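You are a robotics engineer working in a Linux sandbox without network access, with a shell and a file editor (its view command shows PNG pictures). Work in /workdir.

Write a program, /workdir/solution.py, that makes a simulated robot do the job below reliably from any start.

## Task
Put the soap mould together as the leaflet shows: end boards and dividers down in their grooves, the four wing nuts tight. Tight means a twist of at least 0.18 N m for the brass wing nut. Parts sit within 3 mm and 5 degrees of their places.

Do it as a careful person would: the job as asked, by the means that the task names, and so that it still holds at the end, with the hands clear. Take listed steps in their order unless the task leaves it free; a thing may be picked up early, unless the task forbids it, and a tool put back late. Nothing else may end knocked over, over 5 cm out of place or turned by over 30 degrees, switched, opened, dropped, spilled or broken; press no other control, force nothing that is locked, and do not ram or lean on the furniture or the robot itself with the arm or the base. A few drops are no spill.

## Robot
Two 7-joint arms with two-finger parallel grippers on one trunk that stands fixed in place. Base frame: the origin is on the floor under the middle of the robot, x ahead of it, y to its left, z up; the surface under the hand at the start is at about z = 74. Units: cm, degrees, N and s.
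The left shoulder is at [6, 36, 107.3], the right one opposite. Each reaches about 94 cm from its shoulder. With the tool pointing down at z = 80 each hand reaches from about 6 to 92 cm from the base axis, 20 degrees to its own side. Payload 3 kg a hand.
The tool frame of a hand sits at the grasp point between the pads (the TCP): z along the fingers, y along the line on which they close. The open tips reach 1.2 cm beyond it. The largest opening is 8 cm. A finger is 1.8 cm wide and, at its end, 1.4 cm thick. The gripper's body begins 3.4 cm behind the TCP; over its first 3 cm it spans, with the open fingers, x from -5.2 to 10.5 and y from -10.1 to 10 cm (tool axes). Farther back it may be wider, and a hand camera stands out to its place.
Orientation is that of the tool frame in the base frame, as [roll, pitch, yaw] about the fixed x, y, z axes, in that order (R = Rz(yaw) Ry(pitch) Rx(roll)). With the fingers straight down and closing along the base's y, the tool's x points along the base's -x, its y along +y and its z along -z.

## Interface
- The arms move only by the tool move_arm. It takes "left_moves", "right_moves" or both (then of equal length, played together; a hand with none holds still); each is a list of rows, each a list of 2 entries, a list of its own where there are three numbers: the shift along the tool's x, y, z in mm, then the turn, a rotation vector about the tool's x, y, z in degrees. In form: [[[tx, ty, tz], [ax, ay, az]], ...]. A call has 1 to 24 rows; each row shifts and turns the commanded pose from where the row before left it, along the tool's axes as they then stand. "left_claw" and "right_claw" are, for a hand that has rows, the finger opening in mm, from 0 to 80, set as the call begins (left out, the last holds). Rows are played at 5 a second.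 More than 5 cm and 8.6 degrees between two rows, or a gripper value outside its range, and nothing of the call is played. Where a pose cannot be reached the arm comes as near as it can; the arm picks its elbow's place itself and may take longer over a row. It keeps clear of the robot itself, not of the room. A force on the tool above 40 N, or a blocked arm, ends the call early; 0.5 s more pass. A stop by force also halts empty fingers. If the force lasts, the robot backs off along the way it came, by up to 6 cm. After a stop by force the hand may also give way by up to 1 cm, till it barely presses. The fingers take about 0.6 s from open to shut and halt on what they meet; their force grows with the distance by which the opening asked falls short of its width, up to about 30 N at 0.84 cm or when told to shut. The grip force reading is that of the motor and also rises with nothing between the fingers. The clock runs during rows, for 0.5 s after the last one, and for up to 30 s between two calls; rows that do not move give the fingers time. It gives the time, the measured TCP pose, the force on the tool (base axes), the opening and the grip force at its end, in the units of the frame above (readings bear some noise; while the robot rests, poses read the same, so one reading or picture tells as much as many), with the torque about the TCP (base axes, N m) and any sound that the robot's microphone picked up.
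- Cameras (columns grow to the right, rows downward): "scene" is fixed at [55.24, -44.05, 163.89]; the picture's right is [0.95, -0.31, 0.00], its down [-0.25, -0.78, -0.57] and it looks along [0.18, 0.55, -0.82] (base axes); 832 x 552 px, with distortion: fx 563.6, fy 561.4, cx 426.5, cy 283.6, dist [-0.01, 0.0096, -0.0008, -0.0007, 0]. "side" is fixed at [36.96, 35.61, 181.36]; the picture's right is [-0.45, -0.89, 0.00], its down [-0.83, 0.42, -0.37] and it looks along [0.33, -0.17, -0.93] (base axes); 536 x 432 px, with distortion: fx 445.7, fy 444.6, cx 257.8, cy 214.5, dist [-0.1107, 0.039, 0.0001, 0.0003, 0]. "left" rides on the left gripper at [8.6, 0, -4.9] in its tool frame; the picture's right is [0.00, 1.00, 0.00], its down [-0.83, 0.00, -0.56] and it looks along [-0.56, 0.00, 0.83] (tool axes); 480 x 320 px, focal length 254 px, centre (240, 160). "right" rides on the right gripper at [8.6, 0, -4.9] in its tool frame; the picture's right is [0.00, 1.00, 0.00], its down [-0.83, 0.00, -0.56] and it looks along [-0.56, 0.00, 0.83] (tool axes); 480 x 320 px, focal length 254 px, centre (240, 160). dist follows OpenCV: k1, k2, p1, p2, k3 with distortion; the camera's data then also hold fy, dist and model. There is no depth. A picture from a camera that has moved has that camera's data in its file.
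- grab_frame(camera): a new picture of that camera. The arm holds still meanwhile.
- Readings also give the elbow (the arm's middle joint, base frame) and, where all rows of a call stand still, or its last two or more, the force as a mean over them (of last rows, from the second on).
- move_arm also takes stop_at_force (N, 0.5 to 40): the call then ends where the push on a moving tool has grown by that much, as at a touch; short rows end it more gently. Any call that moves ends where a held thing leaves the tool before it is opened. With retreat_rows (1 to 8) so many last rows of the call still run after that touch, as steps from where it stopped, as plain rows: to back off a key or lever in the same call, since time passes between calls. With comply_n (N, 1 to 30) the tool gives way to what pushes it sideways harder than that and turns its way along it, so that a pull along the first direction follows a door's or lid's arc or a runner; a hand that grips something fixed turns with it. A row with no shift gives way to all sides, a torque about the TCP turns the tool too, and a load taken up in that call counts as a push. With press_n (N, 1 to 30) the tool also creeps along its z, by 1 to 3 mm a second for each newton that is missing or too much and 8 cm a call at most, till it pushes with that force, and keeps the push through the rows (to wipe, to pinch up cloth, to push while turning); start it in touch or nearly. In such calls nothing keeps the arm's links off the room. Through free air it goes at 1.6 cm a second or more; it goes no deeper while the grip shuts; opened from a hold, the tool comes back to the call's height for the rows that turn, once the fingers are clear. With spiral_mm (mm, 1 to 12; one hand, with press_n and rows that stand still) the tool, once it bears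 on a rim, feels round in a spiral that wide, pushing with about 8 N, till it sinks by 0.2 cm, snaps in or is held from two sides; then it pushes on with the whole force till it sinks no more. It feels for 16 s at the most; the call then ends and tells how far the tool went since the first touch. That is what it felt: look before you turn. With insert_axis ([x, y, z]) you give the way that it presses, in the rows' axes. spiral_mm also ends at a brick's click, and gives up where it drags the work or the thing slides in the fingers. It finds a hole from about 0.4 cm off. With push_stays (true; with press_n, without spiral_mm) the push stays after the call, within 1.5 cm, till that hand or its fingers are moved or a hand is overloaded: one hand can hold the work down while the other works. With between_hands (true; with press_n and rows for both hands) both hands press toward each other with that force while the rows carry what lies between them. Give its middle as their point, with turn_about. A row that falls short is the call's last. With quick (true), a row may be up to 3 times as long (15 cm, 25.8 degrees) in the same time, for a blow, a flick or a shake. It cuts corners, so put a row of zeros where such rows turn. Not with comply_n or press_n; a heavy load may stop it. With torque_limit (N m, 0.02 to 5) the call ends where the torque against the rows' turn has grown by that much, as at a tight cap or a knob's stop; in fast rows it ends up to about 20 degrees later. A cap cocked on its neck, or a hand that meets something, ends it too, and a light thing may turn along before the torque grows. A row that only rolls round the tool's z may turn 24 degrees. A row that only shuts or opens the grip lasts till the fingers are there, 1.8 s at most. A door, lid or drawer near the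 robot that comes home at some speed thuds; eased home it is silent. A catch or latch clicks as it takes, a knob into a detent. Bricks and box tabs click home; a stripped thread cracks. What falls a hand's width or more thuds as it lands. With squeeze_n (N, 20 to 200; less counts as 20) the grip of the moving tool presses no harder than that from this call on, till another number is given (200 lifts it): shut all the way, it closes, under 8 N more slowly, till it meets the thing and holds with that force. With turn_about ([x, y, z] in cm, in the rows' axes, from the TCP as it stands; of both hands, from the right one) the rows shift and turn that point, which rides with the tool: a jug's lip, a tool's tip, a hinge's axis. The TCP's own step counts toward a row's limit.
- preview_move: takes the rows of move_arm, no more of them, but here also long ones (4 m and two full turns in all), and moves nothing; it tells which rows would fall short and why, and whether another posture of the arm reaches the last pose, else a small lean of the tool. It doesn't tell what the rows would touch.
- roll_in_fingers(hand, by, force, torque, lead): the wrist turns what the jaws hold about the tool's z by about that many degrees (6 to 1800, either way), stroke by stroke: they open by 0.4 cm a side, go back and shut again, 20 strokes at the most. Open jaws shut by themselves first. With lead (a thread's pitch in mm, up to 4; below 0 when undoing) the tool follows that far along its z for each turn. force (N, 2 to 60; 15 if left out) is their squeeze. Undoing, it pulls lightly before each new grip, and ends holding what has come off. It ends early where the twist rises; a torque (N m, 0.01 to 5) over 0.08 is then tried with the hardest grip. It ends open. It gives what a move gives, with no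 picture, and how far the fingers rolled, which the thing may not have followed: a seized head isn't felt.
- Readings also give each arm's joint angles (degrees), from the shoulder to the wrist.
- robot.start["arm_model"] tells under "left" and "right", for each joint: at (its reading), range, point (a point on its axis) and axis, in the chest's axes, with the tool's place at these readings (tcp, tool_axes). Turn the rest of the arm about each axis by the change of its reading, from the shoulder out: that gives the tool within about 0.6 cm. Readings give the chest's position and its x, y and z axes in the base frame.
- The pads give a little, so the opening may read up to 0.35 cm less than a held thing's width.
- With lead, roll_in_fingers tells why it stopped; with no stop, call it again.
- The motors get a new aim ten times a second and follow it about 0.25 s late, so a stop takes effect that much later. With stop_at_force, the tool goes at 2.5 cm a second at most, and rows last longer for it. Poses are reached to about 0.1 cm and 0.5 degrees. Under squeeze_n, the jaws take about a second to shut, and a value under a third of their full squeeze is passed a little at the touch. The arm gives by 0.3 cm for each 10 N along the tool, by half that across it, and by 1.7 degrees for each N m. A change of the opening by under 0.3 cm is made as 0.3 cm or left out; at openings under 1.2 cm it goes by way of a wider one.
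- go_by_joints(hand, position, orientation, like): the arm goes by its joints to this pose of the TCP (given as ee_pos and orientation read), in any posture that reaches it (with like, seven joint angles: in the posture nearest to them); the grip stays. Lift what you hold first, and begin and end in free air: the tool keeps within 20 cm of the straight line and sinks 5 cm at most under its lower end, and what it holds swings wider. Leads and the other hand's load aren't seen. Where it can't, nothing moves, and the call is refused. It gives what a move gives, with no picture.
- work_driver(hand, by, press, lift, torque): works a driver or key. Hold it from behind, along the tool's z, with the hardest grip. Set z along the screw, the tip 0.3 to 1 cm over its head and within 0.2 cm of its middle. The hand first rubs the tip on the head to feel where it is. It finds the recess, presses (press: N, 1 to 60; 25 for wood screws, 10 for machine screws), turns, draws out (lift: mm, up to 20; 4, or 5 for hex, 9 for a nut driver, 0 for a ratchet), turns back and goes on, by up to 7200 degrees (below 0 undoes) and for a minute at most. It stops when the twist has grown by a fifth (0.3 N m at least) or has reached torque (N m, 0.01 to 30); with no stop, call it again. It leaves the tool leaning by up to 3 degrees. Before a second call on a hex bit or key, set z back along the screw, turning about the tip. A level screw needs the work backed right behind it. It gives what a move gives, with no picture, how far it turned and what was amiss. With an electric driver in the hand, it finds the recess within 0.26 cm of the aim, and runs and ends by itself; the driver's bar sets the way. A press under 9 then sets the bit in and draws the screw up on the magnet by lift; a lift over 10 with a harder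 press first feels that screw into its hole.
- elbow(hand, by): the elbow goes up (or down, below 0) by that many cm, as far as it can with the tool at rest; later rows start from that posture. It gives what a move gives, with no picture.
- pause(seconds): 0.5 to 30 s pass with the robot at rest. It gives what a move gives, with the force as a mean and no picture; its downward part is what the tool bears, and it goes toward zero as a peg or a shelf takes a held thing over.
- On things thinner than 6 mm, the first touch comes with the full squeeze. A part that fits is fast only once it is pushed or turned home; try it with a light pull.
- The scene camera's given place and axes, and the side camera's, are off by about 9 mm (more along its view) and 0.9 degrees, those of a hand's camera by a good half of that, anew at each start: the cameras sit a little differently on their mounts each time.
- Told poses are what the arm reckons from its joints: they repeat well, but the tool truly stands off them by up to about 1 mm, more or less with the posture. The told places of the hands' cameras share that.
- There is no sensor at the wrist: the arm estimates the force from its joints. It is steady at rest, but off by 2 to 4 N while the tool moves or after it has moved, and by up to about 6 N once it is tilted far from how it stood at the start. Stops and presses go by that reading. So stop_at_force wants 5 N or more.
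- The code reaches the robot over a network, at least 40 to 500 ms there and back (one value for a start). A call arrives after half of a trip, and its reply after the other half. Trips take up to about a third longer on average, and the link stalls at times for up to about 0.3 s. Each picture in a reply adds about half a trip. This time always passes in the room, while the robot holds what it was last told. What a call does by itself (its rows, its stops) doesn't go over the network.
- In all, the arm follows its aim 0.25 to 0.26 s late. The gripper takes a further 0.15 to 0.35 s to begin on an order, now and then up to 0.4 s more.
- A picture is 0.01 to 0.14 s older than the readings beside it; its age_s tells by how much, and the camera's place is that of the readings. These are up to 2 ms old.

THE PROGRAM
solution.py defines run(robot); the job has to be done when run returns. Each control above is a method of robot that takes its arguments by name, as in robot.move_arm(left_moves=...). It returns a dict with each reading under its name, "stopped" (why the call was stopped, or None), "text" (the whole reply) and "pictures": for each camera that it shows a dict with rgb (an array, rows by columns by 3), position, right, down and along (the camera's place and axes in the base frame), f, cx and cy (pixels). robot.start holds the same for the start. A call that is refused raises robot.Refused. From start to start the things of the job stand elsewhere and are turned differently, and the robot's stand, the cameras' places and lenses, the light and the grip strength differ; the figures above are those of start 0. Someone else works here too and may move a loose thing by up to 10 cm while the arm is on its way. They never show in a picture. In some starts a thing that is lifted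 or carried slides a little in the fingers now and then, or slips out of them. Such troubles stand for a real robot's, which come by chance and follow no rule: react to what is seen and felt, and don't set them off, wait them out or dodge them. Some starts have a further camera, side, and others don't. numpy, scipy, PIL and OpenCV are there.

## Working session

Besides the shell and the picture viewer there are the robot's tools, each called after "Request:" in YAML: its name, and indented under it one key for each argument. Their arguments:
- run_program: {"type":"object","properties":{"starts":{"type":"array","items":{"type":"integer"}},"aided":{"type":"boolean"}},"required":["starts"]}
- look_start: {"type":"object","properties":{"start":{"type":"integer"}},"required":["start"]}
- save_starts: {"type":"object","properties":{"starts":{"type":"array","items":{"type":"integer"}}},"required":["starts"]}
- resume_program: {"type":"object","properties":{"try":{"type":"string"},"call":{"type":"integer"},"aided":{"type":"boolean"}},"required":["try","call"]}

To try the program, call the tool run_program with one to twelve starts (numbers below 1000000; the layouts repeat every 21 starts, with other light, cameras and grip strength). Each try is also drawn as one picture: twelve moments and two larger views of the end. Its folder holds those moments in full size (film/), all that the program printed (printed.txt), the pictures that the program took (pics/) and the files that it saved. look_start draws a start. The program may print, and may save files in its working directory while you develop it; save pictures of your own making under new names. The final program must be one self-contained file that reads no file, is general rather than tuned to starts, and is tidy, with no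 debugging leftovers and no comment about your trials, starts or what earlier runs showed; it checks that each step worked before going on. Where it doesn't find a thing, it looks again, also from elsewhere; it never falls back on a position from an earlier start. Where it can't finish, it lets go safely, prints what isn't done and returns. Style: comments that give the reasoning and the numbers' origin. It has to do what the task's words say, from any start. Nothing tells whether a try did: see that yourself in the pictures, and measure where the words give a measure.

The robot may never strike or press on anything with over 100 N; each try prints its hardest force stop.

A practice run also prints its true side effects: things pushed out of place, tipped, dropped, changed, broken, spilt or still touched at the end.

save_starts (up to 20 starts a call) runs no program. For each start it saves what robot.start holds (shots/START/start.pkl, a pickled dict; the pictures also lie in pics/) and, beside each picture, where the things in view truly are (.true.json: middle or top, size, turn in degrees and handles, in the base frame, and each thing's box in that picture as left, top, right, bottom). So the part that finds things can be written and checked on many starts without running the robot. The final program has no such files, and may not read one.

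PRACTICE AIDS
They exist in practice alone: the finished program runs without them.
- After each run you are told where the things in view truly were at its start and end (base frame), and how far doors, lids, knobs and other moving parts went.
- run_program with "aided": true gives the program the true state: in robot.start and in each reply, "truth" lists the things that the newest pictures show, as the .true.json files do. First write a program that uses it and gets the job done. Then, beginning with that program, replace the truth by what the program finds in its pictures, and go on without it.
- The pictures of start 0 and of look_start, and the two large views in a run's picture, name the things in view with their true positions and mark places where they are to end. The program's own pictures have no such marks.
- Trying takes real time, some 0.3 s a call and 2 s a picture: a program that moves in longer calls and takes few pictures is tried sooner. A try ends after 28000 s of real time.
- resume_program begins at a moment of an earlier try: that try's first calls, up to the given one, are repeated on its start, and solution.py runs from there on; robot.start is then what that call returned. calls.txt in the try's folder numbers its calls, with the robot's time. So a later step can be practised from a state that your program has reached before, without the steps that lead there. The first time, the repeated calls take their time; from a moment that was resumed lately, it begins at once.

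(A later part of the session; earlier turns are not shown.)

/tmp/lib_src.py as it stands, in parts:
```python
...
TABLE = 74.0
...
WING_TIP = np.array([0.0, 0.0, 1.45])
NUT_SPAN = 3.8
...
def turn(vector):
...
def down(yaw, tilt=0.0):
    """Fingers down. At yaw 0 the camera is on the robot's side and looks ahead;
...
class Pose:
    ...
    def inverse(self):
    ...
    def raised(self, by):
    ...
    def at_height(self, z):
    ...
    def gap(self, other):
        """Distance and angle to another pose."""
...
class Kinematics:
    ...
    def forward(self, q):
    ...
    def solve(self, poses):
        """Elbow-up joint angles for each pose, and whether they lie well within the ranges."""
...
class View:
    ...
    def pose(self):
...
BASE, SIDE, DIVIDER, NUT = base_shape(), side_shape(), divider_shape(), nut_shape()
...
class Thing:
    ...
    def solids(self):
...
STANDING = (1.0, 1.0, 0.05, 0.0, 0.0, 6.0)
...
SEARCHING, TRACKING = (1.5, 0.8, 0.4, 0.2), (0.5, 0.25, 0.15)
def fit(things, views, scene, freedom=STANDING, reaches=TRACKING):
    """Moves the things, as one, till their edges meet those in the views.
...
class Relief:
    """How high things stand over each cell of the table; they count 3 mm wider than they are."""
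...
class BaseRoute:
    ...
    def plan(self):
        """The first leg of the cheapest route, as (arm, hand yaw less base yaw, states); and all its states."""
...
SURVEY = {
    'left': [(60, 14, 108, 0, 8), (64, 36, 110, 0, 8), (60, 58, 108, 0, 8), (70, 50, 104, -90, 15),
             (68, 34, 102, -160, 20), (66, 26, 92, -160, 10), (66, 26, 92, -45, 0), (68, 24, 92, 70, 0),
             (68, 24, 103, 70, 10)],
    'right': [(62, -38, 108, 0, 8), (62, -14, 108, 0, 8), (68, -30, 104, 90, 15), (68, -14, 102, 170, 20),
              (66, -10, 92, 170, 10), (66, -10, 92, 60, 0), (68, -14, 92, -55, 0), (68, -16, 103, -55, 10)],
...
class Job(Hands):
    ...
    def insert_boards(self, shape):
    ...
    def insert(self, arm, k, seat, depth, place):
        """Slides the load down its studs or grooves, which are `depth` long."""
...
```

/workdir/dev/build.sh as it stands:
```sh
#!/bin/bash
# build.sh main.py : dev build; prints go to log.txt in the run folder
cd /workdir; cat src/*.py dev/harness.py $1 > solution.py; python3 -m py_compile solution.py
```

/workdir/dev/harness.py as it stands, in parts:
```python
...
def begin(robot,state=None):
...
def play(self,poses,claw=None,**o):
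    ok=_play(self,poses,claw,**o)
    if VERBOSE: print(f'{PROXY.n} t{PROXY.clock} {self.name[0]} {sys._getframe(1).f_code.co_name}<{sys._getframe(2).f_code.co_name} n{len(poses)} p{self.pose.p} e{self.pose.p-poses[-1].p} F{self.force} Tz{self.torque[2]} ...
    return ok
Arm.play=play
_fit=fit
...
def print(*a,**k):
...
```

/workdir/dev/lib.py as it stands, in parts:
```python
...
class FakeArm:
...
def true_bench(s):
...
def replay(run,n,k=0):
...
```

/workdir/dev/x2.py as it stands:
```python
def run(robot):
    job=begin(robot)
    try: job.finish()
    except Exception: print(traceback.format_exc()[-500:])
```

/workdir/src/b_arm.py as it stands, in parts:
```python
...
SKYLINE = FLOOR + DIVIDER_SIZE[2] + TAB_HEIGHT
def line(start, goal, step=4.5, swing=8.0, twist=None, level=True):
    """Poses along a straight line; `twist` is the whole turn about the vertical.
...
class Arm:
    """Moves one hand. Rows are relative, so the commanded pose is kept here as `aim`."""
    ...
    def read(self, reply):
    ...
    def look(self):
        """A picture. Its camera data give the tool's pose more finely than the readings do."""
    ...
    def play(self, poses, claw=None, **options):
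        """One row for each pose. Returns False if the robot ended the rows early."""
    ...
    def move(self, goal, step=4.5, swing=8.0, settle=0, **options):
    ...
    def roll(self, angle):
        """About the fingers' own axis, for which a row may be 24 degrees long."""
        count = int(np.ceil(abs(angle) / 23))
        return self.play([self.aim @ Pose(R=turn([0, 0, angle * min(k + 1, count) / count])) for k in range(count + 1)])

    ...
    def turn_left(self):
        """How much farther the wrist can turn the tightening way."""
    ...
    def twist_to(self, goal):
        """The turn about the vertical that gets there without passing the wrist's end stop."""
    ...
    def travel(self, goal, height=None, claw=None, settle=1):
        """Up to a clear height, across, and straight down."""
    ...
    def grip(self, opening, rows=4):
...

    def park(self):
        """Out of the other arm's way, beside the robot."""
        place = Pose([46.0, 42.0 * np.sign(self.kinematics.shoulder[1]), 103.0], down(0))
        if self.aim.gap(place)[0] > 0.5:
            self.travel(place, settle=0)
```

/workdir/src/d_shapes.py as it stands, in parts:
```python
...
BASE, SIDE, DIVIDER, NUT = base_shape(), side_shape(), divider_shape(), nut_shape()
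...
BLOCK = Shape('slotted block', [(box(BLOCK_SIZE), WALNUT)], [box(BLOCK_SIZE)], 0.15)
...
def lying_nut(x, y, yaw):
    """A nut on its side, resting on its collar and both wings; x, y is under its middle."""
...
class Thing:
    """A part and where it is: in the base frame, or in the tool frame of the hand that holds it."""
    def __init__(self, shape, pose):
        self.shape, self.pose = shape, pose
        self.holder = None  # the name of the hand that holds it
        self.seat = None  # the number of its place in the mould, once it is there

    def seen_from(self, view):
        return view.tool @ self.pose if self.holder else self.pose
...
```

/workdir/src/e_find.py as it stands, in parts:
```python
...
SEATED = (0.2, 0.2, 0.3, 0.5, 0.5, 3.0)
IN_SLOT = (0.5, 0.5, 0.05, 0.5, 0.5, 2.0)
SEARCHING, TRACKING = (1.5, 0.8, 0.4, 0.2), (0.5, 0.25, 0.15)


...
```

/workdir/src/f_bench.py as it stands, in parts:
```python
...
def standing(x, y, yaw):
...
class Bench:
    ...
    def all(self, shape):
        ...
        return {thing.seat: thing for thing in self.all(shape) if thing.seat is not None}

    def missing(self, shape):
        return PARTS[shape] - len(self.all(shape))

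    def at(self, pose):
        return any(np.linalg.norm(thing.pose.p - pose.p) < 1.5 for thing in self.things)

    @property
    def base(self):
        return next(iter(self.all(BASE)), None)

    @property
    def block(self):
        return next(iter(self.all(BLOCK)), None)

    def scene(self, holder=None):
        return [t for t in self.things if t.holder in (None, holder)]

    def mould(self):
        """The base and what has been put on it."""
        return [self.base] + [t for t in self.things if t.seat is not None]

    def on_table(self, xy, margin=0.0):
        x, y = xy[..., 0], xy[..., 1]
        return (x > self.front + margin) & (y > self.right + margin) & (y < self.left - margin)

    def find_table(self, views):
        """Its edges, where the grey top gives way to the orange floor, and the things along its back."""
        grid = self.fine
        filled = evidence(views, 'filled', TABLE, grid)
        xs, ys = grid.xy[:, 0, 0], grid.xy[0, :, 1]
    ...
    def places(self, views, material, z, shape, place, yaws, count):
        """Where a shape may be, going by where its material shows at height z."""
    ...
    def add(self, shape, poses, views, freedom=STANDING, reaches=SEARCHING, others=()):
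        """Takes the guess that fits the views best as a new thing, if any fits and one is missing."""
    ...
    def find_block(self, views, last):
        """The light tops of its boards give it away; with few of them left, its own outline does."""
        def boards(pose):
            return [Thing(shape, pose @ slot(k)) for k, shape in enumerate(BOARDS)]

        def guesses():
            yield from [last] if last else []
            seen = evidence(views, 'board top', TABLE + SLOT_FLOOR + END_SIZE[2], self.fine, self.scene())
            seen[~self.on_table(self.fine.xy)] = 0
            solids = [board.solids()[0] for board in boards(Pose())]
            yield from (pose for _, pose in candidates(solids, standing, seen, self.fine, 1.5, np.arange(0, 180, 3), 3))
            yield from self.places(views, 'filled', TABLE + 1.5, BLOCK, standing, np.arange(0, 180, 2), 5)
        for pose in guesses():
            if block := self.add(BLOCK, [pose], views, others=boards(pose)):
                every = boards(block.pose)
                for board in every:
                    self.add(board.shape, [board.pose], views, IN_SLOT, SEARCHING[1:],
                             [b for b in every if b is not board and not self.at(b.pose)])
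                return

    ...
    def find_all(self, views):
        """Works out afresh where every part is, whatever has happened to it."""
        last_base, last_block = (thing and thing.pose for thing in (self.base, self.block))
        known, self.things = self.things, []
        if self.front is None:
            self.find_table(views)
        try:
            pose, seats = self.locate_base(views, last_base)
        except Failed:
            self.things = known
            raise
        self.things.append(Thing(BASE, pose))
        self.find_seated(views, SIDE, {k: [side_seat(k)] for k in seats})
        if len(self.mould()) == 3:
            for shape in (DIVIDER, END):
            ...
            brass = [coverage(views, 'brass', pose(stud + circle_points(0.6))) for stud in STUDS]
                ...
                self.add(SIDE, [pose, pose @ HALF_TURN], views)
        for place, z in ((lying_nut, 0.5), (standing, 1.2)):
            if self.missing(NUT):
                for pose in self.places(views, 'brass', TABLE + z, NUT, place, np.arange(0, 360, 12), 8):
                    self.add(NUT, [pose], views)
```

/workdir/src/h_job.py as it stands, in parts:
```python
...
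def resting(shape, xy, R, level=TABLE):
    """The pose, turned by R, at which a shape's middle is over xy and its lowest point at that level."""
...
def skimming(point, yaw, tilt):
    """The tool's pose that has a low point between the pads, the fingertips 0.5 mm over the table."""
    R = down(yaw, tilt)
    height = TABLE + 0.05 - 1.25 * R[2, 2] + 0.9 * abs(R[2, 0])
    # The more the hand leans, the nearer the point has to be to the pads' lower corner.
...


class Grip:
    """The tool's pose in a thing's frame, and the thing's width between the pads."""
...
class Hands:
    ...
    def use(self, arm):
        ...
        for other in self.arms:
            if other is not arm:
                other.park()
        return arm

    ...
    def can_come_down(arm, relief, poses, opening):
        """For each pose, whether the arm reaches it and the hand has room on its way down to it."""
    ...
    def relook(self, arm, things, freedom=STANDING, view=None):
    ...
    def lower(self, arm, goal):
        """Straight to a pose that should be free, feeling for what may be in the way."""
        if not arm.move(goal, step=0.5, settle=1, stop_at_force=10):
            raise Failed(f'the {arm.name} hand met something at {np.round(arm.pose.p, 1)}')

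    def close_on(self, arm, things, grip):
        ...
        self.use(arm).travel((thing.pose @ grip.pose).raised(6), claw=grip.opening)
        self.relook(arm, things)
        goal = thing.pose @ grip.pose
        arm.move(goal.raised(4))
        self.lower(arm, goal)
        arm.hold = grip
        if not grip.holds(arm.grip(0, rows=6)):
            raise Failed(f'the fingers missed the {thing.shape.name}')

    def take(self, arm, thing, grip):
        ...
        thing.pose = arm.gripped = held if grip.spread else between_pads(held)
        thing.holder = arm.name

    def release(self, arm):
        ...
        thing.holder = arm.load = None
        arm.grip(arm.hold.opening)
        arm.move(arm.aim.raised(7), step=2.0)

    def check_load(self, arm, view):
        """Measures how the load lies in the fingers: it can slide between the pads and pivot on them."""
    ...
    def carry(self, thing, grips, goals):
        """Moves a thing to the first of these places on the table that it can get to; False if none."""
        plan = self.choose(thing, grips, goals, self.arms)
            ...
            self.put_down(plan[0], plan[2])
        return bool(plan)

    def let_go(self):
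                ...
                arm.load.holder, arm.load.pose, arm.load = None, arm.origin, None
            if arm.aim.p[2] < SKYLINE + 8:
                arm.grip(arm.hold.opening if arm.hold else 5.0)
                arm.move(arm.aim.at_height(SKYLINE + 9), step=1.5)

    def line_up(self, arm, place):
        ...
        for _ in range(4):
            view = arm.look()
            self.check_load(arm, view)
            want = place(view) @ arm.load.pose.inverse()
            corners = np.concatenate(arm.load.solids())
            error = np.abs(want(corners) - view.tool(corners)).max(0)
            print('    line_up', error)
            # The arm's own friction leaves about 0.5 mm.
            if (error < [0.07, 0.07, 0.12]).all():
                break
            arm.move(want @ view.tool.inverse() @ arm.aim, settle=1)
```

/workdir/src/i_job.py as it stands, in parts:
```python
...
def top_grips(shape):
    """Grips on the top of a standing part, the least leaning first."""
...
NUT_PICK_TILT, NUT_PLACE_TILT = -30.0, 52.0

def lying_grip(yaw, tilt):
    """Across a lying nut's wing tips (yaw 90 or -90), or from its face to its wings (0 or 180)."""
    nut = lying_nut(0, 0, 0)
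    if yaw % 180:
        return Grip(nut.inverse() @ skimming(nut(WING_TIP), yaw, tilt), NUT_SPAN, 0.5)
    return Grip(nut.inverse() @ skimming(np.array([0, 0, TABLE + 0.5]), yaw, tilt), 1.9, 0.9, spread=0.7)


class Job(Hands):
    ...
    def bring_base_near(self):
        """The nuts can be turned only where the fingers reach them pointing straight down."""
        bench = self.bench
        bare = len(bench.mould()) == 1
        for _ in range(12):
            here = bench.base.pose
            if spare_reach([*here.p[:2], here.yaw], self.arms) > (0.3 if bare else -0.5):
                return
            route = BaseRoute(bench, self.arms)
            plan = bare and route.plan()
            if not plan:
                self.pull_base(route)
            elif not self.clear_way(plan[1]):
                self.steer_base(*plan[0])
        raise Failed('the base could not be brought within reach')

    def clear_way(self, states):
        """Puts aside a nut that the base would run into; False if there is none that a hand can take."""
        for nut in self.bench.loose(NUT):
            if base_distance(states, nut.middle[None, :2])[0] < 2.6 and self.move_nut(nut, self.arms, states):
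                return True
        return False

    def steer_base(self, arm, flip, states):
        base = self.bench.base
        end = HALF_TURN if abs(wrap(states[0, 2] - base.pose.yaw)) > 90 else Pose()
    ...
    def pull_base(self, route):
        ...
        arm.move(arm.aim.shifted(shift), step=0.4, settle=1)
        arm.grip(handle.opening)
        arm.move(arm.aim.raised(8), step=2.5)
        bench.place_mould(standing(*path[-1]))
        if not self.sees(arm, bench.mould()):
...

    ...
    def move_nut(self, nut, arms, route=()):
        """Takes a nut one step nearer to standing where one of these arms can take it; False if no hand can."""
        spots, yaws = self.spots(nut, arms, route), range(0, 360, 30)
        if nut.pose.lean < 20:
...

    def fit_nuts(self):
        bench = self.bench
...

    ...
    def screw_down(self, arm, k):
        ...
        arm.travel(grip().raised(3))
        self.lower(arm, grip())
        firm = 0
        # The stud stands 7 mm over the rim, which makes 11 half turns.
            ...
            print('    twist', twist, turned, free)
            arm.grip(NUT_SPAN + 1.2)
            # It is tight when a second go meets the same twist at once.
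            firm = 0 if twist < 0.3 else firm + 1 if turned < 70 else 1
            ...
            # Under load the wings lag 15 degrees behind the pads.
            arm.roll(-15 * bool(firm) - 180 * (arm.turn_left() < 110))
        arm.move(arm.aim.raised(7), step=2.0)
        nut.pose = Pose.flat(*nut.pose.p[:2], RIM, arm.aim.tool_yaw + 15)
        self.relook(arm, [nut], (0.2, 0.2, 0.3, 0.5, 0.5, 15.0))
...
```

```bash
cd /workdir; cat dev/lib.py; ls runs/029_start1/film runs/029_start1/pics | head -40
```

```text
import glob,sys,time,pickle
sys.path.insert(0,'/workdir/dev')
_src=''.join(open(f).read() for f in sorted(glob.glob('/workdir/src/*.py')))
open('/tmp/lib_src.py','w').write(_src)
exec(compile(_src,'/tmp/lib_src.py','exec'))
from data import *
np.set_printoptions(precision=3,suppress=True,linewidth=160)
from PIL import Image
cals=pickle.load(open('/workdir/dev/cals.pkl','rb'))
def cam(s,h):
    c=Camera(); p,R,w=cals[s,h]; c.offset=Pose(p,R); c.white=w; c.seated=True; return c
def sviews(s):
    d=survey(s); out=[]
    for h in('left','right'):
        c=cam(s,h); out+=[View(p,c,o) for p,o in d[h]]
    return out
def true_things(s):
    T=truth(s); o=[]
    x,y,z,a=T['mould base'][0]; o.append(Thing(BASE,Pose.flat(x,y,TABLE,a)))
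    for x,y,z,a in T['mould side']: o.append(Thing(SIDE,Pose.flat(x,y,TABLE,a)))
    x,y,z,a=T['slotted block'][0]; o.append(Thing(BLOCK,Pose.flat(x,y,TABLE,a)))
    for x,y,z,a in T['end board']: o.append(Thing(END,Pose.flat(x,y,TABLE+.8,a)))
    for x,y,z,a in T['mould divider']: o.append(Thing(DIVIDER,Pose.flat(x,y,TABLE+.8,a)))
    for x,y,z,a in T['brass wing nut']: o.append(Thing(NUT,lying_nut(x,y,a)))
    return o
class FakeArm:
    def __init__(s,name):
        d=survey(0)['start']; s.name=name; s.load=None
        s.kinematics=Kinematics(d['arm_model'][name],Pose(d['chest position'],np.array(d['chest axes']).T))
def true_bench(s):
    import os
    f=f'/tmp/table_{s}.pkl'; b=Bench()
    if not os.path.exists(f):
        b.find_table(sviews(s)); pickle.dump((b.front,b.right,b.left,b.backdrop),open(f,'wb'))
    b.front,b.right,b.left,b.backdrop=pickle.load(open(f,'rb'))
    b.things=true_things(s)
    return b
def draw(b,extra=(),scale=4):
    g=b.fine; im=np.full((int(66*scale),int(150*scale),3),120,np.uint8)
    P=lambda p:np.round((np.array([88-p[...,1],112-p[...,0]]).T)*scale).astype(np.int32)
    bd=cv2.resize(np.uint8((b.backdrop>74.1)|~b.on_table(g.xy))[::-1,::-1],im.shape[1::-1]); im[bd>0]=60
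    for pts,col in extra: cv2.polylines(im,[P(np.array(pts))],True,col,1)
    for t in b.things:
        for so in t.solids(): cv2.fillConvexPoly(im,cv2.convexHull(P(so)),{'base':(90,50,40),'side':(230,180,120),'wing nut':(255,230,0),'slotted block':(70,40,30)}.get(t.shape.name,(255,255,255)))
    return im
SHAPES=dict(BASE=BASE,SIDE=SIDE,END=END,DIVIDER=DIVIDER,NUT=NUT,BLOCK=BLOCK)
class Un(pickle.Unpickler):
    def persistent_load(s,i):
        if i=='robot': return None
        if i.startswith('class:'): return globals()[i[6:]]
        if i.startswith('grid:'): return Grid(float(i[5:]))
        return SHAPES[i]
def load(f): return Un(open(f,'rb')).load()
def replay(run,n,k=0):
    things,v,scene,freedom,reaches=load(f'/workdir/runs/{run}/v_{n:04d}_{k}.pkl')
    v.rgb=cv2.imread(f'/workdir/runs/{run}/v_{n:04d}.png')[...,::-1].copy()
    return things,v,scene,freedom,reaches
def overlay(v,things,scene,z=3,reach=0.2):
    im=cv2.resize(v.rgb,None,fx=z,fy=z,interpolation=cv2.INTER_CUBIC)
    for th in things:
        i,o,g=edge_offsets(v,th,[x for x in scene if x not in things]+things,reach)
        for p,oo in zip(v.project(th.seen_from(v)(th.shape.points[i])),o):
            cv2.circle(im,tuple(np.round((p+.5)*z-.5).astype(int)),1,(0,255,0) if abs(oo)<1.5 else (255,0,255),-1)
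    return im
def pstr(p): return f'{p.p} r{turn_vector(p.R if p.R[2,2]>-0.3 else p.R@np.diag([-1.,1,-1]))}'
runs/029_start1/film:
00_0s.png
01_39s.png
02_75s.png
03_120s.png
04_152s.png
05_219s.png
06_273s.png
07_377s.png
08_472s.png
09_651s.png
10_765s.png
11_863s.png

runs/029_start1/pics:
000_left.json
000_left.png
000_right.json
000_right.png
000_scene.json
000_scene.png
000_side.json
000_side.png
001_left.json
001_left.png
002_right.json
002_right.png
005_right.json
005_right.png
008_right.json
008_right.png
010_right.json
010_right.png
013_right.json
013_right.png
015_right.json
015_right.png
018_right.json
018_right.png
020_right.json
```

```bash
cd /workdir; python3 - <<'E'
import re
s=open('dev/harness.py').read()
s=s.replace("""    return ok
Arm.play=play""","""    if ok and self.pose.gap(poses[-1])[0]>0.7: print('SHORT',self.joints,PROXY.lastmove['text'][:700])
    return ok
Arm.play=play""")
s=s.replace("Tz{self.torque[2]} o{self.opening}'","Tz{self.torque[2]} o{self.opening} q{self.joints.round().astype(int).tolist()}'.replace(', ',',')")
open('dev/harness.py','w').write(s)
E
cat > dev/x4.py <<'E'
def run(robot):
    job=begin(robot,'/workdir/runs/029_start1/state_265.pkl')
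    try: job.insert_boards(DIVIDER)
    except Exception: print(traceback.format_exc()[-300:])
E
dev/build.sh dev/x4.py
```

```text
(no output)
```

Request:
resume_program:
  try: "029_start1"
  call: 265

```text
start 1: the program ran to its end; ended at 458 s after 8 calls; force stops 0; side effects: mould divider is still touched; picture: runs/030_start1/film.png
truly, at the start (base frame, cm): mould base middle [62.2, 2.6, 77.8], turned 96.0 degrees; mould side middle [73.0, 27.6, 76.6], turned -4.0 degrees; mould side middle [80.7, 41.4, 76.6], turned -3.0 degrees; end board middle [85.0, -20.3, 77.4], turned -105.0 degrees; mould divider middle [84.0, -24.2, 78.3], turned -105.0 degrees; mould divider middle [83.0, -28.1, 78.3], turned -105.0 degrees; mould divider middle [81.9, -31.9, 78.3], turned -105.0 degrees; mould divider middle [80.9, -35.8, 78.3], turned -105.0 degrees; end board middle [79.9, -39.7, 77.4], turned -105.0 degrees; brass wing nut middle [77.1, 5.7, 74.6], turned -179.0 degrees; brass wing nut middle [71.7, 48.2, 74.6], turned -135.0 degrees; brass wing nut middle [76.8, 33.9, 74.6], turned 170.0 degrees; brass wing nut middle [78.8, -4.2, 74.6], turned -51.0 degrees; slotted block middle [82.4, -30.0, 75.2], turned -105.0 degrees
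truly, at the end (base frame, cm): mould base middle [62.3, 2.6, 77.8], turned 96.0 degrees; mould side middle [57.6, 2.2, 78.4], turned -84.0 degrees; mould side middle [67.0, 3.1, 78.4], turned 96.0 degrees; end board middle [63.4, -7.6, 78.4], turned -84.0 degrees; mould divider middle [64.7, 4.4, 87.4], turned -87.0 degrees; mould divider middle [62.2, 4.7, 79.3], turned -84.0 degrees; mould divider middle [62.5, 0.7, 79.3], turned -84.0 degrees; mould divider middle [62.9, -3.3, 79.3], turned -84.0 degrees; end board middle [61.2, 12.9, 78.4], turned -84.0 degrees; brass wing nut middle [77.1, 5.7, 74.6], turned -179.0 degrees; brass wing nut middle [71.7, 48.2, 74.6], turned -135.0 degrees; brass wing nut middle [76.8, 33.9, 74.6], turned 170.0 degrees; brass wing nut middle [78.8, -4.2, 74.6], turned -51.0 degrees; leaflet middle [104.0, 8.3, 87.3], turned -83.0 degrees; slotted block middle [82.7, -29.3, 75.2], turned -105.0 degrees
^^^
  File "solution.py", line 1553, in over_mould
    arm.travel(goal)
    ~~~~~~~~~~^^^^^^
  File "solution.py", line 317, in travel
    raise Failed(f'the {self.name} arm did not get to {np.round(goal.p, 1)}: {self.stopped}')
<run_path>.Failed: the right arm did not get to [61.7  8.6 89.7]: None
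 (273)
```

```bash
cd /workdir; cat runs/030_start1/log.txt | cut -c1-900
```

```text
== insert_boards 265 t=0 ['divider']
== take 265 t=0 ['right', 'divider']
266 t442.0 l travel<park n10 p[ 45.97  42.03 102.95] e[-0.03  0.03 -0.05] F[-1.8 -0.5 -2.9] Tz-0.03 o7.98 q[38,-31,-45,147,-26,58,12]
267 t447.2 r travel<close_on n22 p[ 84.1  -23.3   87.24] e[-0.01 -0.02  0.05] F[-1.1  1.7  1.7] Tz-0.07 o1.64 q[163,-70,-127,58,-56,70,-136]
    fit divider  share 0.69 [ 84.19 -23.5   74.77] r[-0.98  1.07 75.57] d[ 0.11 -0.07 -0.02] [ 0.   -0.   -0.02]
269 t448.8 r move<close_on n1 p[ 84.2  -23.3   85.21] e[-0.02  0.05  0.04] F[-1.3  1.9  1.5] Tz-0.07 o1.64 q[164,-72,-128,57,-57,69,-136]
270 t451.5 r move<lower n10 p[ 84.19 -23.37  81.2 ] e[-0.03 -0.02  0.03] F[0.1 1.1 1.4] Tz-0.12 o1.64 q[164,-76,-126,55,-61,67,-136]
271 t453.9 r grip<close_on n6 p[ 84.18 -23.35  81.21] e[-0.03  0.    0.03] F[-1.   1.3  1.7] Tz-0.08 o0.4 q[164,-76,-126,55,-61,67,-136]
== insert 272 t=453.9 ['right', 4]
273 t457.6 r travel<over_mould n16 p[64.73  4.4  90.24] e[ 3.07 -4.22  0.58] F[-0.7  1.4  1.4] Tz-0.07 o0.4 q[164,-86,-90,86,-91,89,-114]
SHORT [ 163.8  -85.7  -90.    85.5  -90.6   88.6 -113.5] clock: 457.6
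left_ee_pos: [45.97, 42.02, 102.94]
left_orientation: [-180.0, 0.1, -179.7]
left_contact_force: [-0.5, 0.3, -1.8]
left_wrist_torque: [0.04, -0.2, 0.08]
left_opening: 7.98
left_finger_force: 0.1
left_joint angles: [38.4, -31.1, -45.3, 147.2, -25.6, 58.4, 11.9]
left_elbow: [0.7, 47.7, 137.39]
right_ee_pos: [64.75, 4.33, 90.19]
right_orientation: [179.6, -5.2, 2.9]
right_contact_force: [-0.7, 1.4, 1.4]
right_wrist_torque: [-0.13, -0.17, -0.07]
right_opening: 0.4
right_finger_force: 24.1
right_joint angles: [163.8, -85.7, -90.0, 85.5, -90.6, 88.6, -113.5]
right_elbow: [38.61, -36.89, 109.69]
right hand out of reach, approached as far as the arm can: row 12 (row 12: joint 1 at its en
^^^
  File "solution.py", line 1553, in over_mould
    arm.travel(goal)
    ~~~~~~~~~~^^^^^^
  File "solution.py", line 317, in travel
    raise Failed(f'the {self.name} arm did not get to {np.round(goal.p, 1)}: {self.stopped}')
<run_path>.Failed: the right arm did not get to [61.7  8.6 89.7]: None
```

```bash
cd /workdir; ls runs/029_start20/v_*.png | sed -n '48,70p'; cat dev/sheet.py; ls runs/029_start20/fit_029* runs/029_start20/fit_03[0-9]*
```

```text
runs/029_start20/v_0246.png
runs/029_start20/v_0253.png
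runs/029_start20/v_0254.png
runs/029_start20/v_0256.png
runs/029_start20/v_0258.png
runs/029_start20/v_0260.png
runs/029_start20/v_0268.png
runs/029_start20/v_0269.png
runs/029_start20/v_0271.png
runs/029_start20/v_0278.png
runs/029_start20/v_0279.png
runs/029_start20/v_0281.png
runs/029_start20/v_0288.png
runs/029_start20/v_0289.png
runs/029_start20/v_0292.png
runs/029_start20/v_0299.png
runs/029_start20/v_0305.png
runs/029_start20/v_0350.png
runs/029_start20/v_0393.png
runs/029_start20/v_0399.png
runs/029_start20/v_0406.png
runs/029_start20/v_0412.png
runs/029_start20/v_0413.png
import sys,glob,os
from PIL import Image,ImageDraw
def sheet(files,cols,scale,out,crop=None):
    ims=[]
    for f in files:
        im=Image.open(f).convert('RGB')
        if crop: im=im.crop(crop)
        im=im.resize((int(im.width*scale),int(im.height*scale)),Image.BICUBIC if scale>=1 else Image.LANCZOS)
        ImageDraw.Draw(im).text((3,3),os.path.basename(f),fill=(255,255,0)); ims.append(im)
    w=max(i.width for i in ims);h=max(i.height for i in ims)
    rows=(len(ims)+cols-1)//cols
    S=Image.new('RGB',(cols*w,rows*h))
    for i,im in enumerate(ims): S.paste(im,((i%cols)*w,(i//cols)*h))
    S.save(out)
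if __name__=='__main__':
    # sheet.py out cols scale crop|- files...
    crop=None if sys.argv[4]=='-' else tuple(map(int,sys.argv[4].split(',')))
    sheet(sys.argv[5:],int(sys.argv[2]),float(sys.argv[3]),sys.argv[1],crop)
runs/029_start20/fit_0292.jpg
runs/029_start20/fit_0299.jpg
runs/029_start20/fit_0305.jpg
runs/029_start20/fit_0350.jpg
runs/029_start20/fit_0393.jpg
runs/029_start20/fit_0399.jpg
```

```bash
cd /workdir/runs/029_start20; python3 ../../dev/sheet.py /tmp/s.png 3 1.3 280,160,680,520 fit_0292.jpg fit_0299.jpg fit_0305.jpg fit_0350.jpg fit_0393.jpg fit_0399.jpg
```

```text
(no output)
```

View /tmp/s.png

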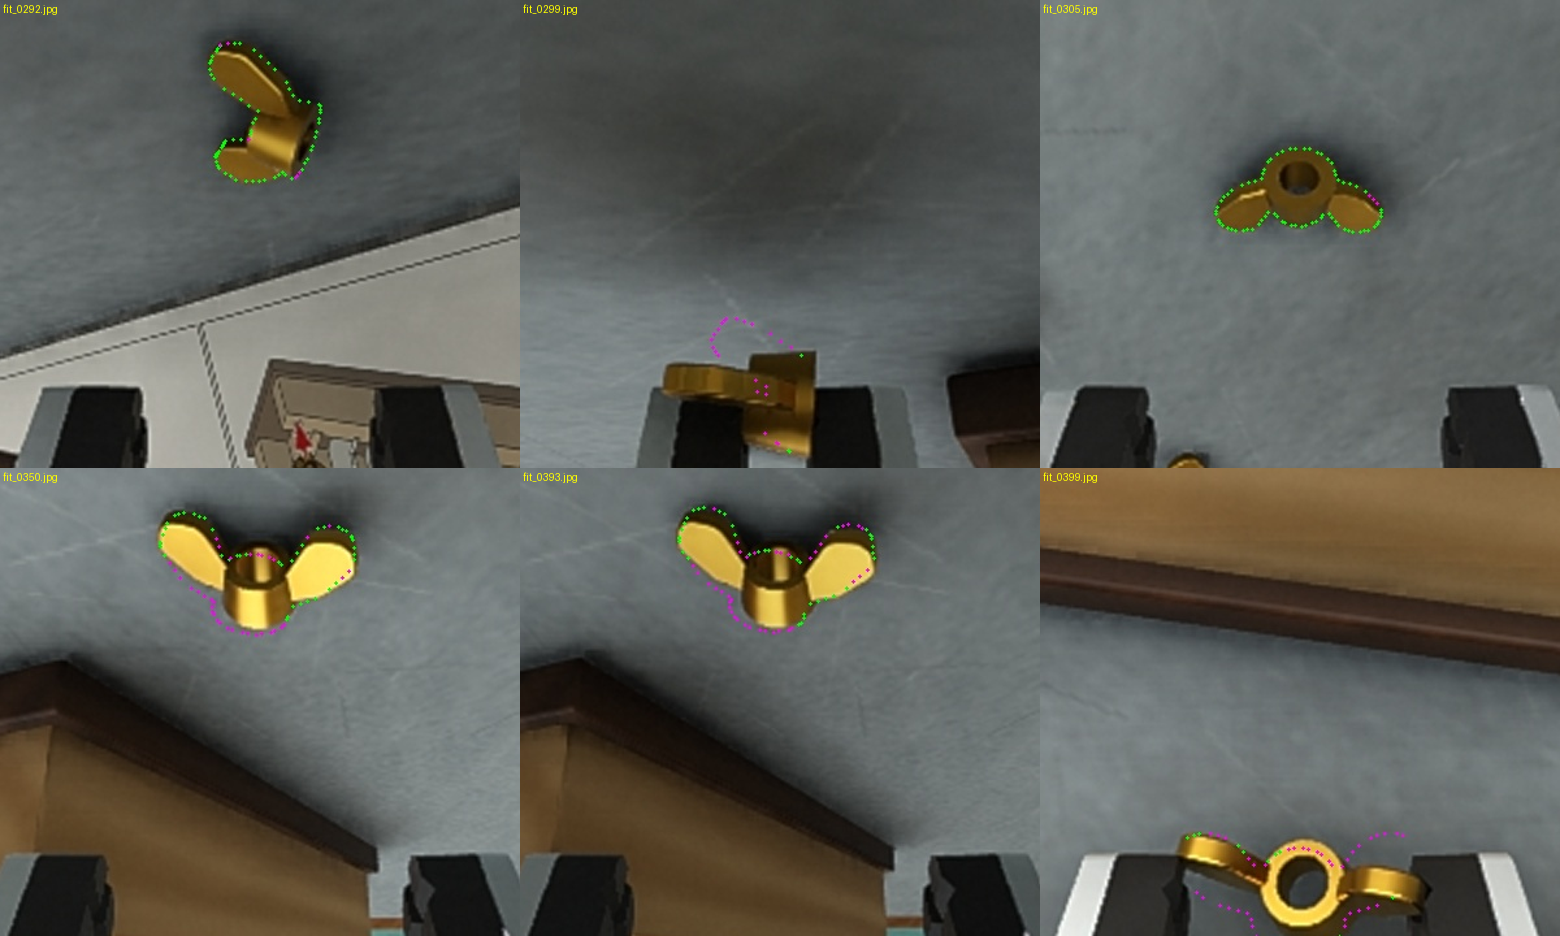

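```bash
cd /workdir
cat > /tmp/t.py <<'E'
from lib import *
for n in('left','right'):
    a=FakeArm(n); s=1 if n=='left' else -1
    P=[Pose([x,y,z],down(yaw,t)) for x,y,z,yaw,t in SURVEY[n]]+[Pose([62,s*60,100],down(s*20)),Pose([62,s*56,100],down(s*20)),Pose([58,s*36,90],down(0)),Pose([64,s*36,100],down(0))]
    q,ok=a.kinematics.solve(P)
    for p,qq,o in zip(P,q,ok): print(n,p.p,qq.round(),o)
for s in range(0,21,3): b=true_bench(s); print(s,b.front,b.left,b.right)
E
cd dev; python3 /tmp/t.py 2>&1 || PYTHONPATH=. python3 /tmp/t.py
```

```text
Traceback (most recent call last):
  File "/tmp/t.py", line 1, in <module>
    from lib import *
ModuleNotFoundError: No module named 'lib'Traceback (most recent call last):
  File "/tmp/t.py", line 1, in <module>
    from lib import *
  File "/workdir/dev/lib.py", line 5, in <module>
    exec(compile(_src,'/tmp/lib_src.py','exec'))
    ~~~~^^^^^^^^^^^^^^^^^^^^^^^^^^^^^^^^^^^^^^^^
  File "/tmp/lib_src.py", line 8, in <module>
    import cv2
ModuleNotFoundError: No module named 'cv2'
```

```bash
cd /workdir; cat > dev/py <<'E'
#!/bin/bash
# dev/py : run stdin with lib loaded
cd /workdir; { echo "import sys; sys.path.insert(0,'/workdir/dev'); from lib import *"; cat; } > /tmp/_t$$.py; python3 /tmp/_t$$.py "$@"
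E
chmod +x dev/py; tail -n +2 /tmp/t.py | dev/py
```

```text
left [ 60.  14. 108.] [ 21.  10.   0. 103.   3.  75.  20.] True
left [ 64.  36. 110.] [ -0.   9.   0. 101.   0.  78.   0.] True
left [ 60.  58. 108.] [-21.  10.   0. 103.  -3.  75. -20.] True
left [ 70.  50. 104.] [ -9.  19.   0.  99. -17.  61. -91.] True
left [ 68.  34. 102.] [   3.    8.    0.  122.  -14.   32. -146.] True
left [66. 26. 92.] [  10.   18.    0.  121.   -9.   33. -143.] True
left [66. 26. 92.] [  9.  21.   0. 114.   0.  45. -36.] True
left [68. 24. 92.] [ 11.  24.   0. 108.   0.  47.  81.] True
left [ 68.  24. 103.] [  8.  18.   0. 101.  11.  64.  73.] True
left [ 62.  60. 100.] [-23.  14.   0. 110.   0.  55.  -3.] True
left [ 62.  56. 100.] [-20.  12.   0. 114.   0.  54.   0.] True
left [58. 36. 90.] [ -0.  11.   0. 133.   0.  36.   0.] True
left [ 64.  36. 100.] [ -0.  10.   0. 117.   0.  53.   0.] True
right [ 62. -38. 108.] [ -2.   7.   0. 107.  -0.  74.  -2.] True
right [ 62. -14. 108.] [21. 14.  0. 98.  3. 76. 20.] True
right [ 68. -30. 104.] [  9.  16.   0. 102. -16.  65. -73.] True
right [ 68. -14. 102.] [  21.   14.    0.  113.  -17.   37. -137.] True
right [ 66. -10.  92.] [  24.   25.    0.  110.   -9.   37. -139.] True
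right [ 66. -10.  92.] [ 23.  28.   0. 103.   0.  49. -37.] True
right [ 68. -14.  92.] [ 20.  28.   0. 102.   0.  50.  75.] True
right [ 68. -16. 103.] [15. 22.  0. 94. 10. 68. 66.] True
right [ 62. -60. 100.] [-23.  15.   0. 110.   0.  55.  -3.] True
right [ 62. -56. 100.] [-20.  12.   0. 114.   0.  54.   0.] True
right [ 58. -36.  90.] [  0.  11.   0. 133.   0.  36.  -0.] True
right [ 64. -36. 100.] [  0.  10.   0. 117.   0.  53.  -0.] True
0 51.40000009536743 80.60000610351562 -48.80000019073486
3 56.40000057220459 60.599998474121094 -62.0
6 56.40000057220459 75.60000610351562 -53.80000019073486
9 51.40000009536743 65.5999984741211 -62.0
12 51.40000009536743 70.60000610351562 -58.799999952316284
15 51.200000286102295 70.60000610351562 -58.59999990463257
18 51.40000009536743 80.60000610351562 -48.59999942779541
```

```bash
cd /workdir; dev/py <<'E'
for n in (292,305,350,393):
    things,v,scene,freedom,reaches=replay('029_start20',n)
    t=things[0]; m=t.middle; yaw=t.pose.yaw
    for tilt in (114,107,100):
      for fr in (STANDING,(1,1,.05,6,6,6)):
        R=turn([0,0,yaw])@turn([tilt,0,0]); t.pose=Pose(np.array([m[0],m[1],TABLE+.6])-R@[0,0,1.05],R)
        sh=fit([t],[v],scene,fr,SEARCHING[1:])
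        print(n,tilt,fr[3],round(sh,2),t.middle,'lean %.0f roll %.0f yaw %.0f'%(t.pose.lean,np.degrees(np.arcsin(t.pose.R[2,0])),t.pose.yaw), 'low %.2f'%min(s[:,2].min() for s in t.solids()))
E
```

```text
292 114 0.0 0.89 [87.98  25.509 74.619] lean 114 roll 0 yaw -31 low 74.05
292 114 6 0.92 [87.979 25.509 74.611] lean 115 roll 1 yaw -31 low 74.01
292 107 0.0 0.81 [88.026 25.465 74.602] lean 107 roll 0 yaw -30 low 74.01
292 107 6 0.82 [88.022 25.446 74.626] lean 113 roll -2 yaw -29 low 74.02
292 100 0.0 0.63 [88.01  25.522 74.594] lean 100 roll 0 yaw -29 low 73.98
292 100 6 0.82 [88.023 25.447 74.624] lean 112 roll -2 yaw -29 low 74.02
305 114 0.0 0.96 [79.811 28.452 74.611] lean 114 roll 0 yaw 34 low 74.04
305 114 6 0.96 [79.811 28.452 74.609] lean 114 roll -0 yaw 34 low 74.04
305 107 0.0 0.91 [79.837 28.416 74.582] lean 107 roll 0 yaw 34 low 73.99
305 107 6 0.96 [79.813 28.449 74.604] lean 114 roll -0 yaw 34 low 74.04
305 100 0.0 0.78 [79.854 28.385 74.599] lean 100 roll 0 yaw 33 low 73.98
305 100 6 0.97 [79.815 28.446 74.599] lean 113 roll -0 yaw 34 low 74.03
350 114 0.0 0.63 [74.007 20.278 74.576] lean 114 roll 0 yaw 169 low 74.00
350 114 6 0.95 [74.03  20.24  74.592] lean 89 roll -11 yaw -180 low 73.78
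350 107 0.0 0.63 [74.053 20.218 74.58 ] lean 107 roll 0 yaw 169 low 73.98
350 107 6 0.95 [74.029 20.249 74.597] lean 88 roll -11 yaw -180 low 73.78
350 100 0.0 0.64 [74.077 20.185 74.568] lean 100 roll 0 yaw 170 low 73.95
350 100 6 0.94 [74.031 20.245 74.595] lean 88 roll -11 yaw -180 low 73.78
393 114 0.0 0.71 [73.985 20.356 74.59 ] lean 114 roll 0 yaw 168 low 74.02
393 114 6 0.95 [74.005 20.28  74.608] lean 88 roll -11 yaw -180 low 73.79
393 107 0.0 0.63 [74.011 20.261 74.583] lean 107 roll 0 yaw 168 low 73.99
393 107 6 0.95 [74.005 20.28  74.608] lean 88 roll -11 yaw -180 low 73.79
393 100 0.0 0.67 [74.032 20.248 74.587] lean 100 roll 0 yaw 169 low 73.97
393 100 6 0.96 [74.006 20.286 74.611] lean 88 roll -11 yaw -180 low 73.78
```

```bash
cd /workdir; python3 - <<'E'
def sub(f,a,b,n=1):
    s=open(f).read(); assert s.count(a)>=1,(f,a); open(f,'w').write(s.replace(a,b) if n==0 else s.replace(a,b,n))
# arm
sub('src/b_arm.py','''        count = int(np.ceil(abs(angle) / 23))
''','''        count = int(abs(angle) / 23) + 1
''')
sub('src/b_arm.py','''    def park(self):
        """Out of the other arm's way, beside the robot."""
        place = Pose([46.0, 42.0 * np.sign(self.kinematics.shoulder[1]), 103.0], down(0))
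        if self.aim.gap(place)[0] > 0.5:
            self.travel(place, settle=0)''','''    @property
    def astray(self):
        """Whether the elbow has drifted so far that a shoulder joint may come to its end."""
        return self.joints[1] < 0 or abs(self.joints[2]) > 40

    def park(self):
        """Out of the other arm's way, with the elbow up and the upper arm leaning forward."""
        place = Pose([62.0, 56.0 * np.sign(self.kinematics.shoulder[1]), 100.0], down(0))
        if self.aim.gap(place)[0] > 0.5:
            top = self.aim.at_height(max(self.aim.p[2], SKYLINE + 9))
            self.play(line(self.aim, top, 2.5) + line(top, place, twist=self.twist_to(place), level=False))
        if self.astray or self.pose.gap(place)[0] > 1.0:
            like = self.kinematics.solve([place])[0][0]
            self.read(self.robot.go_by_joints(hand=self.name, position=place.p.tolist(),
                                              orientation=[180.0, 0.0, 180.0], like=like.tolist()))
            self.aim = place''')
# shapes
sub('src/d_shapes.py','''        self.seat = None  # the number of its place in the mould, once it is there
''','''        self.seat = None  # the number of its place in the mould, once it is there
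        self.racked = False  # whether it stands in a slot of the block
''')
sub('src/e_find.py','''IN_SLOT = (0.5, 0.5, 0.05, 0.5, 0.5, 2.0)
''','''IN_SLOT = (0.5, 0.5, 0.05, 0.5, 0.5, 2.0)
LYING = (1.0, 1.0, 0.05, 6.0, 6.0, 6.0)
''')
sub('src/f_bench.py','''                    self.add(board.shape, [board.pose], views, IN_SLOT, SEARCHING[1:],
                             [b for b in every if b is not board and not self.at(b.pose)])
''','''                    others = [b for b in every if b is not board and not self.at(b.pose)]
                    if found := self.add(board.shape, [board.pose], views, IN_SLOT, SEARCHING[1:], others):
                        found.racked = True
''')
sub('src/f_bench.py','''    def on_table(self, xy, margin=0.0):''','''    def rack(self):
        """The block and the boards that are still in it."""
        return self.all(BLOCK) + [t for t in self.things if t.racked]

    def on_table(self, xy, margin=0.0):''')
sub('src/f_bench.py','''        for place, z in ((lying_nut, 0.5), (standing, 1.2)):
            if self.missing(NUT):
                for pose in self.places(views, 'brass', TABLE + z, NUT, place, np.arange(0, 360, 12), 8):
                    self.add(NUT, [pose], views)''','''        self.find_nuts(views)

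    def find_nuts(self, views):
        """On the table a nut stands, or lies on its wings, or lies on its body with the wings in the air."""
        if self.missing(NUT):
            for pose in self.places(views, 'brass', TABLE + 0.6, NUT, lying_nut, np.arange(0, 360, 12), 8):
                x, y, _ = Thing(NUT, pose).middle
                self.add(NUT, [pose, pose @ Pose(R=turn([-15, 0, 0])), standing(x, y, pose.yaw)], views, LYING)''')
sub('src/h_job.py','''            if other is not arm:
                other.park()''','''            if other is not arm or arm.astray:
                other.park()''')
sub('src/h_job.py','''        if not arm.move(goal, step=0.5, settle=1, stop_at_force=10):
''','''        if not arm.move(goal, step=0.5, settle=1, stop_at_force=10) and arm.pose.gap(goal)[0] > 0.25:
''')
sub('src/h_job.py','''        self.relook(arm, things)
        goal = thing.pose @ grip.pose
        arm.move(goal.raised(4))
        self.lower(arm, goal)
        arm.hold = grip
''','''        view = arm.look()
        if thing.racked:
            self.relook(arm, self.bench.rack(), view=view)
        self.relook(arm, things, LYING if thing.pose.lean > 20 else STANDING, view)
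        goal = thing.pose @ grip.pose
        arm.move(goal.raised(4))
        self.lower(arm, goal)
        arm.hold = grip
''')
sub('src/h_job.py','''        thing.holder = arm.name
''','''        thing.holder, thing.racked = arm.name, False
''')
sub('src/h_job.py','''        arm.grip(arm.hold.opening)
        arm.move(arm.aim.raised(7), step=2.0)
''','''        arm.grip(arm.hold.opening)
        arm.hold = None
        arm.move(arm.aim.raised(7), step=2.0)
''')
sub('src/h_job.py','''            if arm.aim.p[2] < SKYLINE + 8:
                arm.grip(arm.hold.opening if arm.hold else 5.0)
                arm.move(arm.aim.at_height(SKYLINE + 9), step=1.5)
''','''            if arm.hold:
                arm.grip(arm.hold.opening)
                arm.hold = None
            if arm.aim.p[2] < SKYLINE + 8:
                arm.move(arm.aim.at_height(SKYLINE + 9), step=1.5)
''')
sub('src/h_job.py','''        """Moves a thing to the first of these places on the table that it can get to; False if none."""''','''        """Moves a thing to the first of these places on the table that it can get to; returns the arm, if any."""''')
sub('src/h_job.py','''        return bool(plan)
''','''        return plan and plan[0]
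''')
sub('src/h_job.py','''fingertips 0.5 mm over the table."""
    R = down(yaw, tilt)
    height = TABLE + 0.05 ''','''fingertips 0.8 mm over the table."""
    R = down(yaw, tilt)
    height = TABLE + 0.08 ''')
sub('src/i_job.py','''def lying_grip(yaw, tilt):
    """Across a lying nut's wing tips (yaw 90 or -90), or from its face to its wings (0 or 180)."""
    nut = lying_nut(0, 0, 0)
    if yaw % 180:
        return Grip(nut.inverse() @ skimming(nut(WING_TIP), yaw, tilt), NUT_SPAN, 0.5)
    return Grip(nut.inverse() @ skimming(np.array([0, 0, TABLE + 0.5]), yaw, tilt), 1.9, 0.9, spread=0.7)
''','''def lying_grip(nut, yaw, tilt):
    """Across the wing tips of a nut that lies like this (yaw 90 or -90), or from its face to its wings (0 or 180)."""
    if yaw % 180:
        return Grip(nut.inverse() @ skimming(nut(WING_TIP), nut.yaw + yaw, tilt), NUT_SPAN, 0.5)
    # One finger may pass between the wings and land on the body.
    return Grip(nut.inverse() @ skimming(nut([0, 0, 1.0]), nut.yaw + yaw, tilt), 1.6, 1.05, spread=0.6)
''')
s=open('src/i_job.py').read()
a=s.index("        spots, yaws = self.spots(nut, arms, route)"); b=s.index("    def fit_nuts")
s=s[:a]+'''        bench = self.bench
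        spots, yaws = self.spots(nut, arms, route), range(0, 360, 30)
        if nut.pose.lean < 20:
            arm = self.carry(nut, top_grips(NUT), [standing(*xy, yaw) for xy in spots for yaw in yaws])
        else:
            turning = lying_grip(nut.pose, 90, NUT_PICK_TILT)
            arm = self.carry(nut, [turning], [resting(NUT, xy, down(yaw, NUT_PLACE_TILT) @ turning.pose.R.T)
                                              for xy in spots for yaw in yaws])
        if not arm and nut.pose.lean > 20:
            # It is laid where that grip can be had.
            relief = Relief(bench, [nut])
            goals = [resting(NUT, xy, turn([0, 0, yaw]) @ nut.pose.R) for xy in spots[:100] for yaw in yaws]
            able = [self.can_come_down(arm, relief, [goal @ turning.pose for goal in goals], turning.opening + 0.8)
                    for arm in arms]
            grips = [lying_grip(nut.pose, yaw + flip, tilt)
                     for yaw in (90, 0) for tilt in (0, 10, -10, 20, -20, 30, 40) for flip in (0, 180)]
            arm = self.carry(nut, grips, list(itertools.compress(goals, np.any(able, 0))))
        if arm:
            bench.things.remove(nut)
            bench.find_nuts([arm.look()])
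        return bool(arm)

'''+s[b:]
s=s.replace('''            arm.grip(NUT_SPAN + 1.2)
            # It is tight''','''            arm.grip(NUT_SPAN + 1.2)
            # It is tight''')
s=s.replace('''        arm.grip(handle.opening)
        arm.move(arm.aim.raised(8), step=2.5)''','''        arm.grip(handle.opening)
        arm.hold = None
        arm.move(arm.aim.raised(8), step=2.5)''')
s=s.replace('''        self.lower(arm, grip())
        firm = 0''','''        self.lower(arm, grip())
        arm.hold, firm = Grip(Pose(), NUT_SPAN), 0''')
s=s.replace('''            arm.roll(-15 * bool(firm) - 180 * (arm.turn_left() < 110))
        arm.move''','''            arm.roll(-15 * bool(firm) - 180 * (arm.turn_left() < 110))
        arm.hold = None
        arm.move''')
open('src/i_job.py','w').write(s)
E
cat dev/t_det.py; python3 dev/t_det.py 0 2>&1 | grep -v "^  " | tail -15
```

```text
from lib import *
import io,contextlib
for s in STARTS[int(sys.argv[1])::2]:
    v=sviews(s); b=Bench(); t0=time.time()
    with contextlib.redirect_stdout(io.StringIO()) as o: b.find_all(v)
    T=true_things(s); err=[min([np.linalg.norm(x.middle-t.middle) for x in b.all(t.shape)]+[99]) for t in T]
    print(s,len(b.things),round(max(err),2),round(time.time()-t0,1))
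    if max(err)>.3: print(o.getvalue())
0 14 0.18 6.0
2 14 0.21 6.3
4 14 0.14 6.4
6 14 0.16 6.2
8 14 0.2 6.2
10 14 0.17 5.7
12 14 0.13 6.3
14 14 0.13 5.7
16 14 0.09 6.2
18 14 0.2 5.7
20 14 0.21 6.2
222 14 0.12 6.3
```

```bash
cd /workdir; dev/build.sh dev/x2.py; df -h /workdir | tail -1; du -sh runs
```

```text
/dev/vda        252G  2.6G   79G   4% /
1.1G	runs
```

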